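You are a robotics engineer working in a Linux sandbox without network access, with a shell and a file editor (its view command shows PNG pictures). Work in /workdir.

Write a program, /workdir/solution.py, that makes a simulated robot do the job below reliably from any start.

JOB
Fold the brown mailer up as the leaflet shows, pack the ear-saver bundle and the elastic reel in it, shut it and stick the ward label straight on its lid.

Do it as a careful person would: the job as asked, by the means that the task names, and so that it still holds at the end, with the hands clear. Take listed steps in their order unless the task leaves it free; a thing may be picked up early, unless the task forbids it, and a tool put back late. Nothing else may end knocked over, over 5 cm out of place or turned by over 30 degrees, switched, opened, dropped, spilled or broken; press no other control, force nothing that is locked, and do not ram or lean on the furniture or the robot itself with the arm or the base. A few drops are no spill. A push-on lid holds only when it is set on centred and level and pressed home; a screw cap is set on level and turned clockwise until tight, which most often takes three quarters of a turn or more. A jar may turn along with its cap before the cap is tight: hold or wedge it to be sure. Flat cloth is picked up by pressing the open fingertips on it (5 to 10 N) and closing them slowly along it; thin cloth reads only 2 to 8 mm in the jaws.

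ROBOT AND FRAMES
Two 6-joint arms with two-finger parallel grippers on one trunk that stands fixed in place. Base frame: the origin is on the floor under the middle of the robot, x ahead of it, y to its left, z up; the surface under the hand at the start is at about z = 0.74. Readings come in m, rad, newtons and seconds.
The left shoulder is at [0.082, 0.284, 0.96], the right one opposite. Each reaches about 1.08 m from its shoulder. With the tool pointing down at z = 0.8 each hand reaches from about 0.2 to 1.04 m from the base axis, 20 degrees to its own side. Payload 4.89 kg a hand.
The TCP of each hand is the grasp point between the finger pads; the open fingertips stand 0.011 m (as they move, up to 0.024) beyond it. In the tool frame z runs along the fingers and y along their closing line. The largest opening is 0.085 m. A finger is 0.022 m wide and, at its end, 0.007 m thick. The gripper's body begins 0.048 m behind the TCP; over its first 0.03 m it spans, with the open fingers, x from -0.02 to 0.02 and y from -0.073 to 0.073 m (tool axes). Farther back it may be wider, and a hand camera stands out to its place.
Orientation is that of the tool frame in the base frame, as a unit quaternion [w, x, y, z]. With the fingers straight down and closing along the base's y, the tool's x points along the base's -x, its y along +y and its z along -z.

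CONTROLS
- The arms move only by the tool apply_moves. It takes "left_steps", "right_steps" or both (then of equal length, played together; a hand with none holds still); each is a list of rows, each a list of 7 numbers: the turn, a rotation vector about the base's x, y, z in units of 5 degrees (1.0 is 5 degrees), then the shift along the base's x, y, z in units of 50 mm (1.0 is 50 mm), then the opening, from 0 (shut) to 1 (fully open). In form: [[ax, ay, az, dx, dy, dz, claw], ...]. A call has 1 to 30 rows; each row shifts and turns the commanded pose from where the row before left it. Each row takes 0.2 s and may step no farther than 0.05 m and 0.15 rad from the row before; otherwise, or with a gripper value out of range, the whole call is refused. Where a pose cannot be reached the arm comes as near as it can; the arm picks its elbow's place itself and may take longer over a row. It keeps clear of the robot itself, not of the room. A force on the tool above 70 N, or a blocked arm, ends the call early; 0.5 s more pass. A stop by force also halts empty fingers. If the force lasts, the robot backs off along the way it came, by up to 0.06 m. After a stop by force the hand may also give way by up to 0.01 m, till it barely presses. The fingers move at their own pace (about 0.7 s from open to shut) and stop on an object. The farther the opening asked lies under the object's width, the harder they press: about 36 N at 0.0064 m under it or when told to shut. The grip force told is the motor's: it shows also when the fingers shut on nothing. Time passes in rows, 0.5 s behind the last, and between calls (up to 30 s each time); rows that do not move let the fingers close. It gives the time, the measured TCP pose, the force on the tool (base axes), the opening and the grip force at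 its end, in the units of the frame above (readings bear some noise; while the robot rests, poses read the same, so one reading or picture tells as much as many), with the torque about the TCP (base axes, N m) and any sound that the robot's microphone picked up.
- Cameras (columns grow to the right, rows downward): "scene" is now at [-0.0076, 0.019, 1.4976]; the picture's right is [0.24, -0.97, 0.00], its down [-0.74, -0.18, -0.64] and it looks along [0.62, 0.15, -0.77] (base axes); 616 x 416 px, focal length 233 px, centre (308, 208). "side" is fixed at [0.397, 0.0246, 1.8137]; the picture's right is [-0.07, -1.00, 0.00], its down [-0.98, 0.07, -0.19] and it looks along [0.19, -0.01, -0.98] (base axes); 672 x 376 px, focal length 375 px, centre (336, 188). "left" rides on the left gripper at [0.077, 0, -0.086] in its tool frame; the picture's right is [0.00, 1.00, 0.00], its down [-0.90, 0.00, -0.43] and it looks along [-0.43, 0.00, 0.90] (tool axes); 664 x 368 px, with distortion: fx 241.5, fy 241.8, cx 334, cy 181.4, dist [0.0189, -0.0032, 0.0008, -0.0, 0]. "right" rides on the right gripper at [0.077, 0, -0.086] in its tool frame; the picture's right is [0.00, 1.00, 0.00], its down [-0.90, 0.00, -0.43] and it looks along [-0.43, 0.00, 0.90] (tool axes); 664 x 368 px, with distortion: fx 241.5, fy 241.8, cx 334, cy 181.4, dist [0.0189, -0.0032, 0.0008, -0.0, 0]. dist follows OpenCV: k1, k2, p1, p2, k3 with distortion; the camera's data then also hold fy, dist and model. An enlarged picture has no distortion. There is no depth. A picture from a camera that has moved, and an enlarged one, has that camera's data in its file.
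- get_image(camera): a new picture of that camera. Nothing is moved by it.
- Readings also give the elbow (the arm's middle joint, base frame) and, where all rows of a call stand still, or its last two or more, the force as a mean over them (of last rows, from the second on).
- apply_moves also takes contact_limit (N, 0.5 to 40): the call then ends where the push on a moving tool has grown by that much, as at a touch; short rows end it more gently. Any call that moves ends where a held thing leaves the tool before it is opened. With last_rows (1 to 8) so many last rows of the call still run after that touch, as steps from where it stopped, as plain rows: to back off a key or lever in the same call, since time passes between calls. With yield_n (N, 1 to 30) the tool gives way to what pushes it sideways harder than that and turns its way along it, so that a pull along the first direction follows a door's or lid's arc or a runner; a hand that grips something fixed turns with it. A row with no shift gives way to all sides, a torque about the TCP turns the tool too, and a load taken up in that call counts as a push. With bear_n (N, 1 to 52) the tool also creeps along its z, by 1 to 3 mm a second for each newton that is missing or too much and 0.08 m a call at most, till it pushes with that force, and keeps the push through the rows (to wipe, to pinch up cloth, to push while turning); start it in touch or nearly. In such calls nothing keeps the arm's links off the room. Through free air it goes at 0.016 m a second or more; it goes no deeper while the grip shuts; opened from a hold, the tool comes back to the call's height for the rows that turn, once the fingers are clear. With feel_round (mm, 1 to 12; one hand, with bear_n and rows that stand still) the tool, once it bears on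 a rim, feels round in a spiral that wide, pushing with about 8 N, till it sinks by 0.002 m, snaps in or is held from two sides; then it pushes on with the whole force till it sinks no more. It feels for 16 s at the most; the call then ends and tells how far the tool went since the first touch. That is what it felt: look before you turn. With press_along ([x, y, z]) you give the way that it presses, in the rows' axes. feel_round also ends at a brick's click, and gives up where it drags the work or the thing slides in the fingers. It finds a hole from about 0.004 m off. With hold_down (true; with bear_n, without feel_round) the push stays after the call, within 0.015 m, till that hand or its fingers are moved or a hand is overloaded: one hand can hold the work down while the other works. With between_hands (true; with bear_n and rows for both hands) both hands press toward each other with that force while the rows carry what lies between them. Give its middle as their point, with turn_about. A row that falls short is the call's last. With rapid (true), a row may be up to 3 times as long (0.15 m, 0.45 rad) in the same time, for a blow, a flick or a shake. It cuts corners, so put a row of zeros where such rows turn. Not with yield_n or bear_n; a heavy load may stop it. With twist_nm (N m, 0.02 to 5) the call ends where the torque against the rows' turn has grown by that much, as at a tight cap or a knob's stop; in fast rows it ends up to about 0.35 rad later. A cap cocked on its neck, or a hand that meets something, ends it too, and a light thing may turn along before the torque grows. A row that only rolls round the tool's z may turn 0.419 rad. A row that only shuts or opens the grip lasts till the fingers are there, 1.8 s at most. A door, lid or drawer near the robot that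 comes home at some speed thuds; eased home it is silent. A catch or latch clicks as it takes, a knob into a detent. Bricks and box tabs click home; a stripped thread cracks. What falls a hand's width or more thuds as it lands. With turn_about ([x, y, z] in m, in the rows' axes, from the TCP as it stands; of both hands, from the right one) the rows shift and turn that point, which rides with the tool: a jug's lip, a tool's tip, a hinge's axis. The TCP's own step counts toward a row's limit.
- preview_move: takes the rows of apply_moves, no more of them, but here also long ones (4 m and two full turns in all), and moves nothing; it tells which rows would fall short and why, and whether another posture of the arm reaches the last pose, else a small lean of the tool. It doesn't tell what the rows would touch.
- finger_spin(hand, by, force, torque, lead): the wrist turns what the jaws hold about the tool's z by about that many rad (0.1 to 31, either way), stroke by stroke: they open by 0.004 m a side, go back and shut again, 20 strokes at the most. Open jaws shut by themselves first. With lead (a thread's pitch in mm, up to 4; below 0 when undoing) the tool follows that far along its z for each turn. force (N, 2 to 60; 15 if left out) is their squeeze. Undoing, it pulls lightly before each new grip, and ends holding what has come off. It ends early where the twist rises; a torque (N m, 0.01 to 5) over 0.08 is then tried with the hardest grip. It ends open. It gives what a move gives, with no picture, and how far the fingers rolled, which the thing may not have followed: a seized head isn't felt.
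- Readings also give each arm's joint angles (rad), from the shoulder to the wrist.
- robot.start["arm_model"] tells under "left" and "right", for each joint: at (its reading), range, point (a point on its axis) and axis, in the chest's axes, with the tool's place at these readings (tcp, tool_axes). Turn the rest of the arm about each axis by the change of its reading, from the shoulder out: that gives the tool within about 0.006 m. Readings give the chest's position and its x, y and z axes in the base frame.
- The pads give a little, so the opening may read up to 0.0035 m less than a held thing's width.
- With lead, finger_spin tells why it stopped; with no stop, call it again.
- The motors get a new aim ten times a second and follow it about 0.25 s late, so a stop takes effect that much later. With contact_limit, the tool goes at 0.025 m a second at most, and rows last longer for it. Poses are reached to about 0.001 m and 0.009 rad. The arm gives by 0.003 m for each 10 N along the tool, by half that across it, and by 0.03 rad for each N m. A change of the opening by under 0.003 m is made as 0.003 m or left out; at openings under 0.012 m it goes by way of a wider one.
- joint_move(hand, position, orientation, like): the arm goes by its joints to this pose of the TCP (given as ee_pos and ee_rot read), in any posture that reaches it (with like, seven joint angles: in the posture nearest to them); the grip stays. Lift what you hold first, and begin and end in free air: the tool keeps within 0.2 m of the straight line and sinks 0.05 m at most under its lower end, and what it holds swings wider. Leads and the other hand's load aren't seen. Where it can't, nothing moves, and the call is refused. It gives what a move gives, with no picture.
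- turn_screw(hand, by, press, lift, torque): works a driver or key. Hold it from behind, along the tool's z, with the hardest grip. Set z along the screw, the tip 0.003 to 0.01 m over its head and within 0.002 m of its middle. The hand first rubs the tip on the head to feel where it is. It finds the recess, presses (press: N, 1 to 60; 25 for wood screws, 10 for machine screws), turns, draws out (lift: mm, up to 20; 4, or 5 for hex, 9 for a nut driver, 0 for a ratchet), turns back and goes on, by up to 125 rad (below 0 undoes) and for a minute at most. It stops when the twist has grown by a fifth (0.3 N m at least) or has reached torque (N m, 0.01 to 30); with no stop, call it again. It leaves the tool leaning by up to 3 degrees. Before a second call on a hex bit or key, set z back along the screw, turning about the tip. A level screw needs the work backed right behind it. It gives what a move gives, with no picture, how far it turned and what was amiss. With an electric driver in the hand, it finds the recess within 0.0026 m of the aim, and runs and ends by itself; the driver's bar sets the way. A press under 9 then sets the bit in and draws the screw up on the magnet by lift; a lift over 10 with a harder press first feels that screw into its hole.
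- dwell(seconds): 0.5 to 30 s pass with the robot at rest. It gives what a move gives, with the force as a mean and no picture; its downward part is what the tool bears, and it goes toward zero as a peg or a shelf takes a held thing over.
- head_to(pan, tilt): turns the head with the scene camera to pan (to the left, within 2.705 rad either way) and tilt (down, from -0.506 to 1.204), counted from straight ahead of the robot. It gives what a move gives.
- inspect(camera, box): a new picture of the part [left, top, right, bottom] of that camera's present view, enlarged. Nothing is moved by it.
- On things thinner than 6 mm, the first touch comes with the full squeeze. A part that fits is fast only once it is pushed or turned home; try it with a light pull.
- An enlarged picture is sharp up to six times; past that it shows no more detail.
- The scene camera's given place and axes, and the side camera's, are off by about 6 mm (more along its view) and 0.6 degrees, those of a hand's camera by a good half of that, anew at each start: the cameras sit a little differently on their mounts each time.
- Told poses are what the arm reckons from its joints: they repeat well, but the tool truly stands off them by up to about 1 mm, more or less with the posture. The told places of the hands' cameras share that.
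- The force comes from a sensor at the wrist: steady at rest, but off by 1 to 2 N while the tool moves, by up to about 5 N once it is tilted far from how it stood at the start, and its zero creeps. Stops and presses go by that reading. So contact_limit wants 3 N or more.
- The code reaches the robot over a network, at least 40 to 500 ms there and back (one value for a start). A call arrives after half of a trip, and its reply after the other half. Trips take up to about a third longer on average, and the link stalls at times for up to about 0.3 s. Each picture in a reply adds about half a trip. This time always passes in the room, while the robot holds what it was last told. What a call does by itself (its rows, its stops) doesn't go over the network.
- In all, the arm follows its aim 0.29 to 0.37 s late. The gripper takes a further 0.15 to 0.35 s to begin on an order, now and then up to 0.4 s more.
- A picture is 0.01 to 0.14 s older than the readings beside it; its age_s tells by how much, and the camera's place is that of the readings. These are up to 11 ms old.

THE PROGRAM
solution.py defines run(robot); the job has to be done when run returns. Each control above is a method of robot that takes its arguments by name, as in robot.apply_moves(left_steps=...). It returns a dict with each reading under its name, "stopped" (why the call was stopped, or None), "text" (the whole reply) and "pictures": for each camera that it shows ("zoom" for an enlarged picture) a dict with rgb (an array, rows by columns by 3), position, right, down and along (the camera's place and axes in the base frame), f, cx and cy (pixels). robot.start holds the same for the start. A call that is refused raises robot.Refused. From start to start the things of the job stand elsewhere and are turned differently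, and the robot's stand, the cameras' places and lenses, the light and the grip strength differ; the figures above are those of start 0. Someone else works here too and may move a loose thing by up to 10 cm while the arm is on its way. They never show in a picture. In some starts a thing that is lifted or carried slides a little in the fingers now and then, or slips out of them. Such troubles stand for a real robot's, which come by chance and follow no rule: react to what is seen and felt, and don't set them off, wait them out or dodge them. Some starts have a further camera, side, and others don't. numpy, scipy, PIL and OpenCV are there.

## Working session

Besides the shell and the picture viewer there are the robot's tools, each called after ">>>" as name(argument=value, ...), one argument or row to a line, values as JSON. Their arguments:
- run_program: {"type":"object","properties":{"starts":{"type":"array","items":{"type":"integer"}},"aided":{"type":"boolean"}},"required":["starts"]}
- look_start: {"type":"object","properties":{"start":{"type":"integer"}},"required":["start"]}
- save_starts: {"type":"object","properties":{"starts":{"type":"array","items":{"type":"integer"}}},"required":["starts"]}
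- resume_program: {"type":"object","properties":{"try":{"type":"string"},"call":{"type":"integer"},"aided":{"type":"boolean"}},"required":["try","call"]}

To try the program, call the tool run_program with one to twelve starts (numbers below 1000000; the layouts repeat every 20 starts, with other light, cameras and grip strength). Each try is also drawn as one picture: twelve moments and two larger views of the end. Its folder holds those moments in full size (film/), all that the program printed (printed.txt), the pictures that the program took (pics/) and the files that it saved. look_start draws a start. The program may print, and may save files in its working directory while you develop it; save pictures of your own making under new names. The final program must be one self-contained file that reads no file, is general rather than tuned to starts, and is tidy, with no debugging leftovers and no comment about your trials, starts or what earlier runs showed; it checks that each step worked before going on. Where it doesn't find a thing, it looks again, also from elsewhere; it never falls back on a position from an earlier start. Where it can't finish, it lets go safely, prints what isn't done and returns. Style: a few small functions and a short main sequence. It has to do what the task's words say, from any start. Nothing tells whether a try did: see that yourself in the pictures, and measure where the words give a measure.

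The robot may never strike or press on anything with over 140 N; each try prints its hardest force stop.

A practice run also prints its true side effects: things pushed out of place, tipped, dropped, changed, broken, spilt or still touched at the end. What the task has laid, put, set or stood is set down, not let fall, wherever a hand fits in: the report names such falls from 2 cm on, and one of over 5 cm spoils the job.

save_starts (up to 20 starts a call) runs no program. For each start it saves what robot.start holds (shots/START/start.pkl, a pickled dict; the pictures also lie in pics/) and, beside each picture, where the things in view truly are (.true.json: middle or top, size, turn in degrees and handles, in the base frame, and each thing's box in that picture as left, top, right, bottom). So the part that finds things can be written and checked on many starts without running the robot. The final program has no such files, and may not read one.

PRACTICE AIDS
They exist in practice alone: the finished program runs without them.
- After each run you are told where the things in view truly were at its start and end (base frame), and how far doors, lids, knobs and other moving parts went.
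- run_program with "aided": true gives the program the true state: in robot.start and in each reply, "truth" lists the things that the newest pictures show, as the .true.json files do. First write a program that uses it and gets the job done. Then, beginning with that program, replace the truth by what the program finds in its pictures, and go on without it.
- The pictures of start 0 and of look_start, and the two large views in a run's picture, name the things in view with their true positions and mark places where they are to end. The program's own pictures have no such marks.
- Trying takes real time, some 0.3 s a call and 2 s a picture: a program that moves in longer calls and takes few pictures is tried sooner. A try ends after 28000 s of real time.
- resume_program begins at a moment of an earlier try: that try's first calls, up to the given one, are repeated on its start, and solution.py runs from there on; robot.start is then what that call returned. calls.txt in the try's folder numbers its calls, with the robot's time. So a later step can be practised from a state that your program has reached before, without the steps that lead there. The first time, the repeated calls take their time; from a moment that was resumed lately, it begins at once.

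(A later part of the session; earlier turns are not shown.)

```bash
cd /workdir; dev/lg | tail -n +8 | sed -E 's/ (lbe|lfe|low)=(89|90)//g'
```

```text
in tip[-96.5 0.9 19.0] F[0.6 -0.9 18.1] w16 O[0.4 -0.9 13.7] bw=85 fw=90 liw=97 lwt=75 box(0 0 1 0 0)
t9 tip[-102.2 1.2 14.3] F[2.1 0.5 6.7] w15 O[0.4 -1.4 14.4] bw=86 fw=90 liw=100 lwt=80 box(0 0 1 0 0) heard: click, click
t13 tip[-102.9 1.1 14.1] F[2.2 -0.2 7.3] w17 O[0.1 -1.2 14.1] bw=87 fw=90 liw=100 lwt=80 box(0 0 1 0 0)
t17 tip[-103.8 1.2 14.4] F[3.9 0.9 5.9] w20 O[0.0 -1.0 14.1] bw=87 fw=90 liw=100 lwt=80 box(0 0 1 0 0)
look e3-1  bw=88 fw=90 liw=99 lwt=80 box(0 0 1 0 0)
seat tip[-98.4 0.9 65.6] F[-1.8 -1.6 20.3] w0 O[0.4 -0.2 13.4] bw=88 fw=90 liw=93 lwt=86 box(0 0 1 0 0)
seated tip[-99.7 0.5 75.9] F[-0.1 0.6 -0.2] w30 O[-0.1 -1.4 14.0] bw=88 fw=90 liw=93 lwt=87 box(0 0 1 0 0)
pinch tip[-99.6 0.9 25.0] F[-2.6 -1.5 9.9] w10 O[0.6 0.0 14.0] bw=88 fw=90 liw=94 lwt=86 box(0 0 1 0 0)
left wall top 86.5 
== sideL call 78 t=183.5 wall=157
== un call 82 t=189.3 wall=177
look d  bw=88 fw=90 liw=94 lwt=87 box(0 0 1 0 0)
look d1  liw=94 lwt=87 rbe=80 box(0 1 2 0 0)
right front ear 82.4 unseen
right back ear 79.8 
== earsR call 97 t=215.9 wall=289
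under tip[217.5 -17.2 21.9] F[2.1 -0.6 -1.1] w0 O[-2.4 -1.1 12.6] bw=88 fw=90 liw=94 lwt=87 riw=7 row=14 rwt=8 box(-1 -0 2 0 0)
90 tip[110.4 -0.2 113.4] F[1.8 -0.4 -0.9] w0 O[-1.6 -1.1 12.3] liw=94 lwt=87 rbe=89 riw=6 row=84 rwt=6 box(-0 -1 2 0 0)
right outer wall 84.2 
top90 tip[62.2 -0.2 67.1] F[0.1 0.8 2.3] w0 O[-0.9 -0.8 11.9] liw=94 lwt=87 rbe=90 rfe=90 riw=12 row=90 rwt=78 box(-0 -1 1 0 0)
open tip[97.6 -0.2 66.4] F[-0.1 -0.0 1.0] w73 O[-2.0 -0.7 14.3] liw=94 lwt=87 rbe=88 rfe=88 riw=9 row=76 rwt=94 box(-0 -1 1 0 0)
down tip[95.2 -0.2 48.7] F[-0.3 -1.1 5.6] w69 O[-0.4 0.0 12.1] liw=94 lwt=87 rbe=88 rfe=89 riw=69 row=80 rwt=54 box(-0 -1 1 0 0)
STOP stopped in row 9 (right hand): the held thing left the tool; the commanded pose is now the
in tip[97.6 -0.3 11.4] F[-0.2 -0.4 0.0] w14 O[-0.2 0.0 1.9] liw=94 lwt=87 rbe=90 rfe=90 riw=104 row=90 rwt=75 box(-0 -1 2 0 0)
t9 tip[102.8 -0.2 12.1] F[-3.7 0.2 1.2] w14 O[2.9 0.6 -0.4] liw=94 lwt=87 rbe=90 rfe=90 riw=103 row=90 rwt=77 box(0 0 2 0 0)
t13 tip[104.3 0.7 12.7] F[-4.0 -0.6 3.8] w17 O[3.7 0.8 -0.5] liw=94 lwt=87 rbe=90 rfe=90 riw=102 row=90 rwt=78 box(0 0 2 0 0)
t17 tip[105.3 0.2 13.7] F[-5.9 -0.4 5.6] w20 O[3.6 1.0 -0.8] liw=94 lwt=87 rbe=90 rfe=90 riw=101 row=90 rwt=80 box(1 -0 2 0 0) heard: click, click
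look e31  liw=94 lwt=87 rbe=90 rfe=90 riw=100 row=90 rwt=80 box(-0 -1 2 0 0)
seat tip[100.0 0.2 65.8] F[0.1 -5.2 18.9] w0 O[0.5 1.8 -0.1] liw=94 lwt=87 rbe=90 rfe=90 riw=94 row=90 rwt=86 box(-0 -1 2 0 0)
seated tip[100.1 0.2 75.5] F[-0.3 -0.8 0.0] w30 O[-0.3 0.6 0.2] liw=94 lwt=87 rbe=90 rfe=90 riw=94 row=90 rwt=86 box(-1 -0 2 0 0)
== sideR call 114 t=250.5 wall=421
```

```bash
cd /workdir; cp dev/f9.py dev/f9_boxok.py
ls runs/033_start174/film runs/00[2-7]*/*.png | head -60
```

```text
runs/002_start1/blank.png
runs/002_start1/film.png
runs/002_start1/label.png
runs/002_start1/leaf0.png
runs/002_start1/leaf1.png
runs/002_start1/leaf2.png
runs/002_start1/leaf3.png
runs/003_start1/c1.png
runs/003_start1/film.png
runs/003_start1/l1.png
runs/003_start1/l2.png
runs/003_start1/r1.png
runs/003_start1/s1.png
runs/004_start1/film.png
runs/004_start1/s0.png
runs/004_start1/s1.png
runs/004_start1/s2.png
runs/005_start1/film.png
runs/005_start1/s0.png
runs/005_start1/s1.png
runs/006_start1/film.png
runs/006_start1/s0.png
runs/007_start1/film.png
runs/007_start1/s0.png
runs/007_start21/film.png
runs/007_start21/s0.png
runs/007_start41/film.png
runs/007_start41/s0.png

runs/033_start174/film:
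00_142s.png
01_152s.png
02_162s.png
03_171s.png
04_181s.png
05_194s.png
06_194s.png
07_206s.png
08_219s.png
09_233s.png
10_246s.png
11_251s.png
```

```bash
cd /workdir; python -c "
from PIL import Image
L=[Image.open(f'runs/002_start1/leaf{i}.png').convert('RGB') for i in (2,3)]+[Image.open('runs/033_start174/film/11_251s.png').convert('RGB'),Image.open('runs/033_start174/e31.png').convert('RGB')]
print([i.size for i in L])
W=Image.new('RGB',(1344,376*2))
for k,i in enumerate(L): i.thumbnail((672,376)); W.paste(i,(672*(k%2),376*(k//2)))
W.save('/tmp/a.png')"
```

```text
[(672, 376), (672, 376), (640, 400), (672, 376)]
```

View /tmp/a.png

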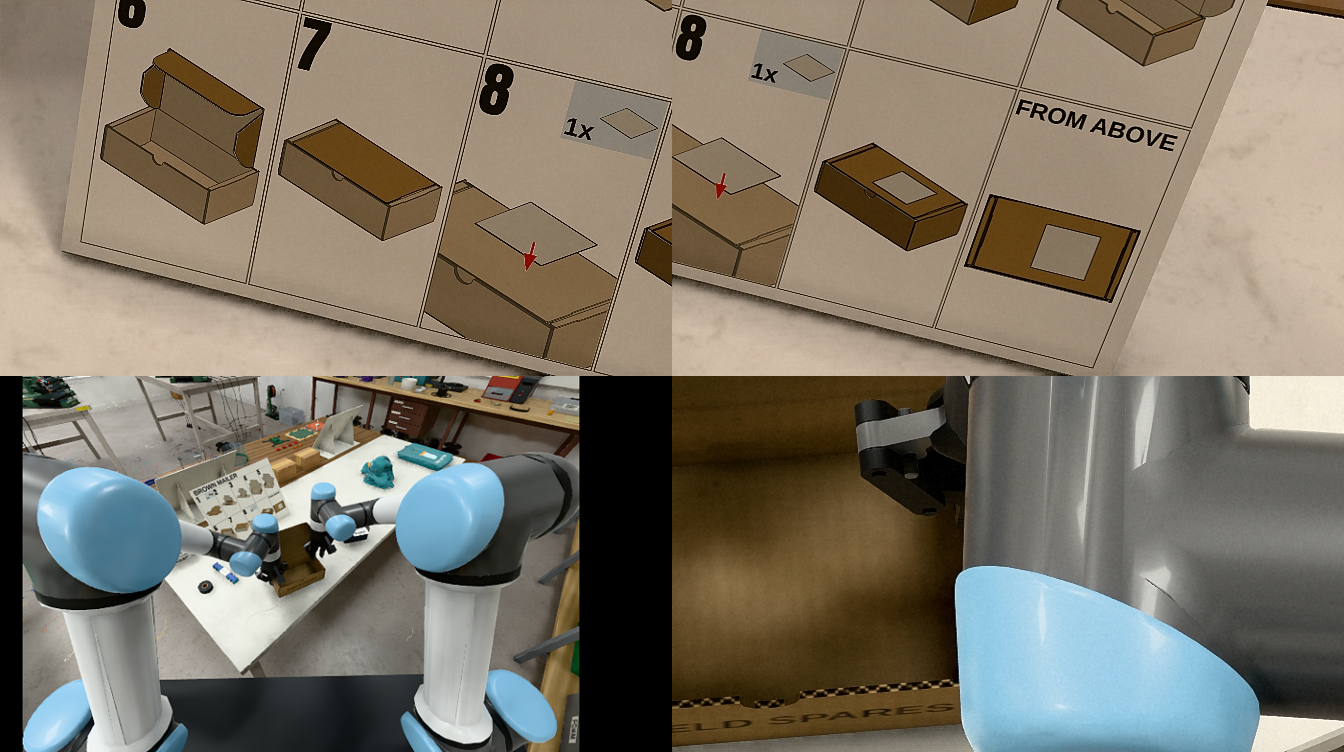

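```bash
cd /workdir; ls; ls dev; cat dev/lib1.py; cat dev/ck.py
```

```text
dev
pics
runs
shots
solution.py
start0
ck.py
e1.py
e2.py
e3.py
e4.py
e5.py
f1.py
f2.py
f3.py
f4.py
f5.py
f6.py
f7.py
f8.py
f9.py
f9_boxok.py
lay.py
lg
lib0.py
lib1.py
m1.py
mk
rect.py
sheet.py
truth.py
x1.py
x2.py
x3.py
import numpy as np, json, time, os
from PIL import Image
from scipy.spatial.transform import Rotation as Rot
np.set_printoptions(precision=4,suppress=True,linewidth=200)
X_,Y_,Z=np.eye(3)
H={1:'right',-1:'left'}
START=int(os.getcwd().split('start')[-1].split('_')[0]); VAR=START//20
def rot(ax,deg):
    ax=np.array(ax,float); return Rot.from_rotvec(ax/np.linalg.norm(ax)*np.radians(deg)).as_matrix()
def q2R(q): return Rot.from_quat([q[1],q[2],q[3],q[0]]).as_matrix()
def unit(v): v=np.array(v,float); return v/np.linalg.norm(v)
def tool(z,x):
    z=unit(z); x=unit(np.array(x,float)-z*np.dot(x,z)); return np.c_[x,np.cross(z,x),z]
def tipz(w): return np.sqrt(57.5**2-(w/2-5.7)**2)-33.2
def cs(a): return np.cos(np.radians(a)),np.sin(np.radians(a))
def lean(x=0,y=0): return unit([np.tan(np.radians(x)),np.tan(np.radians(y)),1])
class Short(Exception): pass
class B:
    def __init__(g,robot):
        g.r=robot; g.last=robot.start; g.cmd={}; g.T={}; g.log=open('log.txt','w'); g.note(robot.start); g.cams=dict(robot.start.get('pictures') or {})
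        for c in g.cams: g.cams[c]=dict(g.cams[c],rgb=g.cams[c]['rgb'][:,:,:0])
        for s in H: g.cmd[s]=(*g.pose(s),min(85,g.last[H[s]+'_width']*1e3))
    def p(g,*a): print(*a,file=g.log,flush=True)
    def truth(g,r):
        if r.get('truth'): g.seen=[]
        for t in r.get('truth') or []:
            k=t['name'].replace('brown mailer ',''); g.T[k]=t; g.seen.append(k)
    def note(g,r): g.last=r; g.truth(r); return r
    def pose(g,s): return np.array(g.last[H[s]+'_ee_pos']),q2R(g.last[H[s]+'_ee_rot'])
    def sync(g,s): g.cmd[s]=(*g.pose(s),g.cmd[s][2])
    def F(g,s): return np.array(g.last.get(H[s]+'_mean force',g.last[H[s]+'_force']))
    def rows(g,s,path):
        p,R,w=g.cmd[s]; out=[]
        for p2,R2,w2 in path:
            out.append([*map(float,Rot.from_matrix(R2@R.T).as_rotvec()/np.radians(5)),*map(float,(p2-p)/0.05),float(w2/85)]); p,R=p2,R2
        return out
    def play(g,paths,**kw):
        n=max(map(len,paths.values()))
        paths={s:P+[P[-1]]*(n-len(P)) for s,P in paths.items()}
        for i in range(0,n,30):
            r=g.note(g.r.apply_moves(**{H[s]+'_steps':g.rows(s,P[i:i+30]) for s,P in paths.items()},**kw))
            for s,P in paths.items(): g.cmd[s]=P[i:i+30][-1]
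            if 'bear_n' in kw or r['stopped']:
                for s in paths: g.sync(s)
            if r['stopped']:
                g.p('STOP',r['stopped'][:90])
                if 'passed its limit' in r['stopped']: raise Short()
                break
            for s in paths:
                if 'out of reach' in r['text'] or np.linalg.norm(g.pose(s)[0]-g.cmd[s][0])>0.03:
                    g.p('SHORT',[l for l in r['text'].split('\n') if 'short' in l or 'reach' in l or 'row' in l]); g.sync(s); raise Short()
        return r
    def interp(g,a,ways,v,wr):
        P=[]
        for b in ways:
            rv=Rot.from_matrix(b[1]@a[1].T).as_rotvec()
            n=int(max(1,np.ceil(np.linalg.norm(b[0]-a[0])*1e3/v-1e-6),np.ceil(np.linalg.norm(rv)/wr)))
            for k in range(1,n+1): P.append((a[0]+(b[0]-a[0])*k/n,Rot.from_rotvec(rv*k/n).as_matrix()@a[1],b[2]))
            a=b
        return P
    def go(g,hw,v=45,wr=0.14,**kw): return g.play({s:g.interp(g.cmd[s],w,v,wr) for s,w in hw.items()},**kw)
    def mv(g,s,ways,v=45,**kw): return g.go({s:ways},v,**kw)
    def air(g,s,ways,v=45): g.mv(s,ways,v); g.sync(s)
    def frame(g):
        m=g.T['brown mailer']; g.C=np.array([*m['centre'][:2],0.74]); g.yaw=m['yaw']; g.M=rot(Z,g.yaw)
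    def W(g,*p): return g.C+g.M@np.array(p,float)/1e3
    def at(g,p,up,cam,w=0,off=(0,0,0)):
        R=g.M@tool(-np.array(up,float),cam)
        return (g.W(*p)-R@(np.array([0,0,tipz(w)])+off)/1e3,R,w)
    def pad(g,p,up,cam,w,side):
        R=tool(-np.array(up,float),cam); return g.at(p,up,cam,w,off=(0,np.sign(R[:,1]@side)*w/2,0))
    def by(g,a,d,w=None): return (a[0]+g.M@np.array(d,float)/1e3,a[1],a[2] if w is None else w)
    def up(g,a,z,w=None): return (np.array([*a[0][:2],max(a[0][2],0.74+z/1e3)]),a[1],a[2] if w is None else w)
    def st(g,tag,s=None):
        A=' '.join(f"{''.join(x[0] for x in k.split())}={g.T[k]['now']:.0f}" for k in sorted(g.seen) if abs(g.T[k].get('now',0))>0.6)
        m=g.T['brown mailer']; d=(np.array(m['centre'])-g.C)@g.M*1e3; x=''
        f=lambda v:'['+' '.join(f'{a:.1f}' for a in v)+']'
        if s:
            p,R=g.pose(s); w=g.last[H[s]+'_width']*1e3
            x=f"tip{f((p+R[:,2]*tipz(w)/1e3-g.C)@g.M*1e3)} e{f((p-g.cmd[s][0])@g.M*1e3)} F{f(g.F(s)@g.M)} w{w:.0f} O{f(g.F(-s)@g.M)}"
        snd=[l for l in g.last['text'].split('\n') if 'sound' in l or 'heard' in l or 'click' in l]
        g.p(tag,x,A,f"box({d[0]:.0f} {d[1]:.0f} {d[2]:.0f} {m['yaw']-g.yaw:.0f} {m['tilt']})",*snd)
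    def snap(g,name,at=None,rad=0.3,cam='side'):
        if at is None: r=g.r.get_image(camera=cam); im=r['pictures'][cam]
        else:
            c=g.cams[cam]; d=np.array(at)-c['position']; z=d@np.array(c['along'])
            u=c['cx']+c['f']*(d@np.array(c['right']))/z; v=c['cy']+c['f']*(d@np.array(c['down']))/z; k=c['f']*rad/z
            Hh,W=c['rgb'].shape[:2]
            r=g.r.inspect(camera=cam,box=[int(max(0,u-k)),int(max(0,v-k*.6)),int(min(W,u+k)),int(min(Hh,v+k*.6))]); im=r['pictures']['zoom']
        g.truth(r)
        if name: Image.fromarray(im['rgb']).save(name+'.png')
        return im
    def look(g,n,at=(0,0,30),rad=0.3,cam='side'): g.snap(n,g.W(*at),rad,cam); g.st('look '+n)
    def press(g,s,p,up,cam,w=0,n=25,z=130):
        a=g.at((p[0],p[1],p[2]+11*abs(unit(up)@Z-1)**.5*1.35),up,cam,w)
        g.air(s,[g.up(g.cmd[s],z,w),g.up(a,z),g.by(a,(0,0,6))]); F0=g.F(s)
        g.mv(s,[g.by(a,(0,0,-n/3))],6)
        for k in range(1):
            F=(g.F(s)-F0)@g.M
            g.mv(s,[g.by(g.cmd[s],(F[0]/3,F[1]/3,(F[2]-n)/2.6))],5)
        g.st('hold',s)
    def release(g,s,z=130):
        for k in range(2): g.air(s,[g.up(g.cmd[s],z)]) if k==0 or g.pose(s)[0][2]<0.735+z/1e3 else 0
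import os,glob,pickle
def resume_state(robot):
    t=robot.start['time']
    if t==0: return None
    S=os.getcwd().split('start')[-1].split('_')[0]
    best=None
    for f in sorted(glob.glob(f'/workdir/runs/*start{S}*/ck_*.pkl')):
        d=pickle.load(open(f,'rb'))
        if abs(d['time']-t)<0.051 and np.allclose(d['pos'],robot.start['left_ee_pos']+robot.start['right_ee_pos'],atol=3e-4): best=d
    return best
class Count:
    def __init__(s,r,n): s.r=r; s.n=n; s.start=r.start; s.Refused=r.Refused
    def __getattr__(s,k):
        f=getattr(s.r,k)
        def g(**kw):
            s.n+=1; return f(**kw)
        return g
def stages(robot,B,L,stop=None):
    d=resume_state(robot); robot=Count(robot,d['n'] if d else 0); b=B(robot); t0=time.time()
    names=[n for n,_ in L]; i0=0
    if d:
        b.__dict__.update(d['state']); i0=names.index(d['stage'])+1
    for n,f in L[i0:]:
        try: f(b)
        except Exception:
            import traceback; b.p(' '.join(traceback.format_exc().split()[-12:])); break
        b.note(robot.dwell(seconds=0.5))
        st={k:v for k,v in b.__dict__.items() if k not in('r','log','last')}
        pickle.dump(dict(stage=n,n=robot.n,time=b.last['time'],pos=b.last['left_ee_pos']+b.last['right_ee_pos'],state=st),open(f'ck_{n}.pkl','wb'))
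        b.p(f'== {n} call {robot.n} t={b.last["time"]} wall={time.time()-t0:.0f}')
        if n==stop: break
```

```bash
cd /workdir; cat dev/f9.py; cat dev/mk dev/lg; cat dev/sheet.py
```

```text
FR=(0,-1,0)
def vec(g,v): return list(map(float,g.M@unit(v)))
def need(g,k,lo,hi=999,at=(0,0,30)):
    for cam in('side','scene'):
        if k not in g.seen: g.snap('',g.W(*at),0.06,cam)
    a=g.T[k]['now']; g.p(k,a,'' if k in g.seen else 'unseen')
    if k in g.seen and not lo<=a<=hi: raise Exception(f'{k} {a}')
def notch(g,s,hy,a,dz=0,back=0):
    r=hy+119.3-3.8+6.5+back; c,k=cs(a); up=np.array([0,k,c])
    return g.at(np.array([0,hy-r*c,1.5+r*k])+up*(dz-1.5),up,(s,0,0))
def wedge(g,s,force=10.5):
    N=lambda *a,**k:notch(g,s,56.5,*a,**k); b=-2
    g.air(s,[g.up(g.cmd[s],60,0),N(0,60,10),N(0,7,10)]); F0=g.F(s)
    g.mv(s,[N(0,-1.5,10),N(0,-1.5,9.9),N(0,-1.5,3),N(0,-1.5,b)],4)
    f=-(g.F(s)-F0)@g.M[:,1]; b-=(force-f)/3.3; g.mv(s,[N(0,-1.5,b)],4); g.st('in',s)
    g.play({s:[N(a,-1.5,b-1.5*min(1,a/20)) for a in np.arange(1,38,2)]}); g.st('top',s)
    g.mv(s,[N(a,-1.5,b-1) for a in(30,23,16)],20); g.air(s,[N(16,0,15),g.by(N(16,0,15),(0,-25,10))],20)
def heave(g,s,base,wall,x=50,d=20,gap=0,w=60):
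    c,k=cs(base); cw,kw=cs(wall); ct,kt=cs(np.clip(88-wall,0,25)); up=np.array([0,-kt,ct]); nf=np.array([0,ct,kt])
    r=62.8-(d if wall>88 else 0)
    p=np.array([s*x,56.5-113*c-r*cw-1.5*kw,1.5+113*k+r*kw-1.5*cw])-up*d*(wall<=88)-nf*gap
    if p[2]<2.5: p=p+up*(2.5-p[2])/ct
    return g.pad(p,up,(s,0,0),w,-Y_)
def scoop(g,s):
    P=lambda u,z=1.8:g.pad((s*50,-119.3+u,z),lean(0,-25),(s,0,0),60,-Y_)
    g.air(s,[P(-25,40),P(-9,10)]); F0=g.F(s); g.mv(s,[P(-8),P(0)],5)
    for u in(3,5.5,8,11):
        g.mv(s,[P(u)],5); f=-(g.F(s)-F0)@g.M[:,1]
        if f>4: break
    u-=f/2.7; a0=max(1,(2.75+u/.466)/3.07); d0=np.clip(u/.42,0,20); pre=5.5 if f>4 else 0; g.p('u %.1f %.1f'%(u,f))
    Hv=lambda a:heave(g,s,a,a,d=np.interp(a,(20,38),(d0,20)),gap=-np.interp(a,(20,38),(pre/2.7,0)))
    g.mv(s,[Hv(a) for a in(a0,a0+2,13,20,29,38,48,58)],12); g.st(58,s); need(g,'back wall',35)
def first(g,s=1):
    g.frame(); g.press(-s,(-s*55,100,3),lean(-s*22,5),FR,n=32)
    wedge(g,s); g.look('a1',(0,0,0),0.2); scoop(g,s)
    g.mv(s,[heave(g,s,a,a) for a in(46,34,22,12)],30)
    g.release(-s,70)
    def P(a,dz=0):
        c,k=cs(a); return g.at((-s*28,56.5-52*c+11+1.5*k,5.2+52*k+dz),lean(-s*20,-5),FR)
    g.air(-s,[P(50,10),P(40)]); g.mv(-s,[P(a) for a in(30,20,12)],8)
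    g.go({-s:[P(9,-1),P(6,-3),P(3,-6),P(0,-9),P(0,-13),P(0,-17)],s:[heave(g,s,b,w) for b,w in((9,13),(6,16),(3,20),(0,25),(0,28),(0,31))]},10); g.st('flat',-s)
    Hv=lambda w,**k:heave(g,s,0,w,d=np.interp(w,(50,80),(20,15)),**k)
    g.mv(s,[Hv(w) for w in(42,54,66,78,88,100,112,124,132,139)],12); g.st(139,s); need(g,'front wall',100)
    g.air(s,[Hv(w) for w in(124,108,92,78,62)]+[Hv(62,gap=6),g.by(Hv(62,gap=6),(0,-10,70))],20); g.look('a3',(0,0,30),0.2)
def lid_at(g,s,a,x=70,L=45,r=180,t=0):
    c,k=cs(a); o=11*k+32*max(c,0)+4*max(-c,0)+1.5
    return g.at((s*x,56.5+r*c+o*k,max(7,1.5+r*k-o*c)),lean(s*L,t),FR)
def back(g,s=1):
    g.frame(); W=lambda *a,**k:lid_at(g,s,*a,**k)
    g.air(s,[g.at((s*130,-60,120),lean(s*25),(s*.5,-1,0)),g.at((s*150,100,130),lean(s*45),FR),g.at((s*125,245,110),lean(s*45),FR),g.by(W(12,x=110),(0,8,0))])
    g.mv(s,[g.by(W(12),(0,8,0))],15); g.mv(s,[W(a) for a in(22,35,45,60,75,86)],30); g.st(92,s); need(g,'back wall',70)
    g.mv(s,[W(a) for a in(78,65,52,38)],45)
    g.release(-s,110); g.press(-s,(-s*195,0,3),lean(-s*20),FR,n=38,z=110)
    I=np.interp; V=lambda a:W(a,r=I(a,(88,105,125),(180,110,56)),t=I(a,(70,95),(0,15)),x=I(a,(130,145),(70,45)),L=I(a,(130,145),(45,28)))
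    g.mv(s,[V(a) for a in(55,70,88,105,125,135,145,156,166)],25); g.note(g.r.dwell(seconds=18)); g.look('b',(0,0,30),0.25); g.st(150,s)
    g.air(s,[V(a) for a in(145,130,115,100,88)]+[W(84,x=130,t=10)],40); g.look('b1',(0,0,30),0.25); need(g,'back wall',60,at=(0,56,30))
def pinch_front(g,s):
    g.frame(); P=lambda y,z,w:g.at((s*45,y,z),lean(s*14),(s,0,0),w)
    g.air(s,[g.at((s*215,70,170),lean(s*40),FR),g.at((s*170,-75,140),lean(s*20),(s*.5,-1,0),85),g.by(P(-78,30,85),(s*20,0,75)),P(-78,30,85)])
    g.play({s:[P(-72,30,74),P(-66,31,60),P(-61,32,46),P(-58,33,32),P(-56.5,34,18),P(-56.5,34,3)]}); b=g.cmd[s]
    g.play({s:[(b[0],b[1],0)]*2}); g.mv(s,[g.by(g.cmd[s],(0,0,-6))],4); g.st('pinch',s); need(g,'front wall',85)
def ear(g,s,f,amax=160):
    def at(a,rho=32,gap=0):
        c,n=cs(a); d=np.array([s*c,-f*n,0]); N=np.array([s*n,f*c,0])
        up=unit((s*0.75,-f*0.2*max(0,a-60)/95,0.66)); R=tool(-up,FR)
        sup=11*abs(R[:,0]@N)+6.5*abs(R[:,1]@N)
        return g.at(np.array([s*100,f*56.5,16])+rho*d+(1.5+sup+gap)*N,up,FR)
    p0=at(0,gap=16)
    g.air(s,[g.by(p0,(s*46,-f*60,25)),g.by(p0,(s*46,0,15))]+([p0] if f<0 else [g.by(p0,(s*32,40,8)),g.by(p0,(-s*14,38,0))]))
    g.mv(s,[at(a) for a in(0,10,20,32,45,60,75,90)],12); g.mv(s,[at(a) for a in np.linspace(105,amax,5)],12)
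    p=at(90,gap=12); g.air(s,[at(130),at(105),p,g.by(p,(s*35,0,40))],25)
def nudge(g,s):
    P=lambda x,y:g.at((s*x,y,125),lean(s*50,10),FR)
    g.air(s,[P(185,40),P(175,125),P(105,125)],40); g.mv(s,[P(105,58)],20); g.st('nudge',s); g.air(s,[P(105,90),P(180,90),P(230,30)],30)
def ears(g,s):
    g.release(s,110); g.frame(); g.air(s,[g.at((s*200,-60,120),lean(s*45),FR)]); g.look('d',(s*100,0,30),0.12)
    ear(g,s,-1); ear(g,s,1); g.look('d%d'%s,(s*100,0,30),0.12); need(g,H[s]+' front ear',55); need(g,H[s]+' back ear',55)
def side(g,s,lift):
    g.frame(); hold=g.cmd[-s]
    def P(a):
        c,k=cs(a); r=np.interp(a,(0,45),(118,112)); o=np.interp(a,(0,30,60,90),(16,16,8,7))
        return g.at((s*(103.3+r*c+o*k),np.interp(a,(10,60),(-20,0)),max(5,1.5+r*k-o*c)),lean(s*np.interp(a,(20,60),(42,30))),FR)
    g.go({s:[g.at((s*250,-20,60),lean(s*42),FR),g.by(P(0),(s*28,0,0))],-s:[g.by(hold,(0,0,lift))]},25)
    g.mv(s,[P(0)],10); g.go({s:[P(10),P(18)],-s:[hold]},12); g.st('under',s)
    g.mv(s,[P(a) for a in(30,45,60,75,90)],22); g.st(90,s); need(g,H[s]+' outer wall',50,at=(s*100,0,40))
    def Q(x,z,w=0,L=0): return g.pad((s*x,0,z),lean(s*L),FR,w,-s*X_)
    g.mv(s,[Q(100,112,0,25),Q(88,107,0,18),Q(75,96,0,10),Q(66,82),Q(63,66)],10); g.st('top90',s)
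    g.play({s:[Q(63,66,w) for w in(12,24,36,48,60,72,72)]}); g.st('open',s)
    g.mv(s,[Q(63,54,72),Q(63,46,68)],6); g.st('down',s)
    def T(t,w,dz=0): return g.at((s*104.9,0,46+dz),lean(-s*t),FR,w,off=(0,np.sign(tool(-Z,FR)[0,1]*s)*w/2,-34))
    g.play({s:[Q(64,43,60),Q(66,39,52),Q(69,35,44),Q(74,28,34),Q(80,21,26),Q(84,17,22),T(0,17,2),T(0,13,1),T(0,13)]}); g.st('in',s)
    for ts in((3,6,9),(11,13),(15,17)):
        g.play({s:[T(t,13) for t in ts]}); g.st('t%d'%ts[-1],s)
    g.play({s:[T(12,16,2),T(6,20,8),T(0,24,14),g.at((s*100,0,40),Z,FR,30),g.at((s*100,0,80),Z,FR,30)]}); g.look('e3%d'%s,(s*100,0,40),0.12)
    g.play({s:[g.at((s*100,0,76),Z,FR,0)]*2}); g.mv(s,[g.at((s*100,0,58),Z,FR,0)],5); g.st('seat',s)
    g.play({s:[g.at((s*100,0,76),Z,FR,0),g.at((s*100,0,76),Z,FR,30),g.at((s*100,0,76),Z,FR,30)]}); g.st('seated',s)
    if s<0:
        g.mv(s,[g.at((s*100,0,25),Z,FR,30)],20); g.play({s:[g.at((s*100,0,25),Z,FR,w) for w in(12,0,0)]}); g.mv(s,[g.by(g.cmd[s],(0,0,-5))],4); g.st('pinch',s)
def unpinch(g,s):
    a=g.cmd[s]; g.play({s:[g.by(a,(0,0,5),30)]*2}); g.air(s,[g.by(a,(s*15,0,60),30)]); g.air(s,[g.by(a,(s*80,-20,100),0)])
def run(robot):
    stages(robot,B,[('first',first),('back',back),('pinch',lambda g:pinch_front(g,1)),('earsL',lambda g:ears(g,-1)),('sideL',lambda g:(side(g,-1,45),need(g,'left wall top',60))),
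      ('un',lambda g:unpinch(g,1)),('earsR',lambda g:ears(g,1)),('sideR',lambda g:side(g,1,30))])
#!/bin/bash
cd /workdir/dev; cat "$@" > ../solution.py
#!/bin/bash
# print logs of run number $1 (default last)
cd /workdir/runs; n=${1:-$(ls | sed 's/_.*//' | sort -n | tail -1)}; n=$(printf %03d $((10#$n)))
for d in ${n}_*; do echo "## $d"; grep -a -E "${2:-.}" $d/log.txt | sed -E "s/ e\[[^]]*\]//; s/ (liw|lwt|llw|rlw|riw|rwt|tf|row|low|rbe|lbe|lfe|rfe)=-?1\b//g" | cut -c1-260; done
import sys,glob,os
from PIL import Image,ImageDraw
def last(): return sorted(glob.glob('/workdir/runs/*'),key=lambda d:int(os.path.basename(d).split('_')[0]))[-1]
a=sys.argv[1:]
d=last()
if a and a[0].startswith('@'): q=(a.pop(0)[1:]+':*').split(':'); d=glob.glob('/workdir/runs/'+q[0].zfill(3)+'_start'+q[1])[0]
cols=3;w=600
if a and a[0].isdigit(): cols=int(a.pop(0))
if a and a[0].isdigit(): w=int(a.pop(0))
fs=[f for p in (a or ['*']) for f in sorted(glob.glob(f'{d}/{p}.png')) if not f.endswith('film.png')]
ims=[Image.open(f).convert('RGB') for f in fs]
if ims:
    ims=[i.resize((w,i.height*w//i.width),Image.LANCZOS) for i in ims]
    h=max(i.height for i in ims)
    W=Image.new('RGB',(w*min(cols,len(ims)),h*((len(ims)+cols-1)//cols)))
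    for k,(i,f) in enumerate(zip(ims,fs)):
        ImageDraw.Draw(i).text((3,3),os.path.basename(f),fill=(255,255,0)); W.paste(i,(w*(k%cols),h*(k//cols)))
    W.save('/tmp/a.png')
print(d)
```

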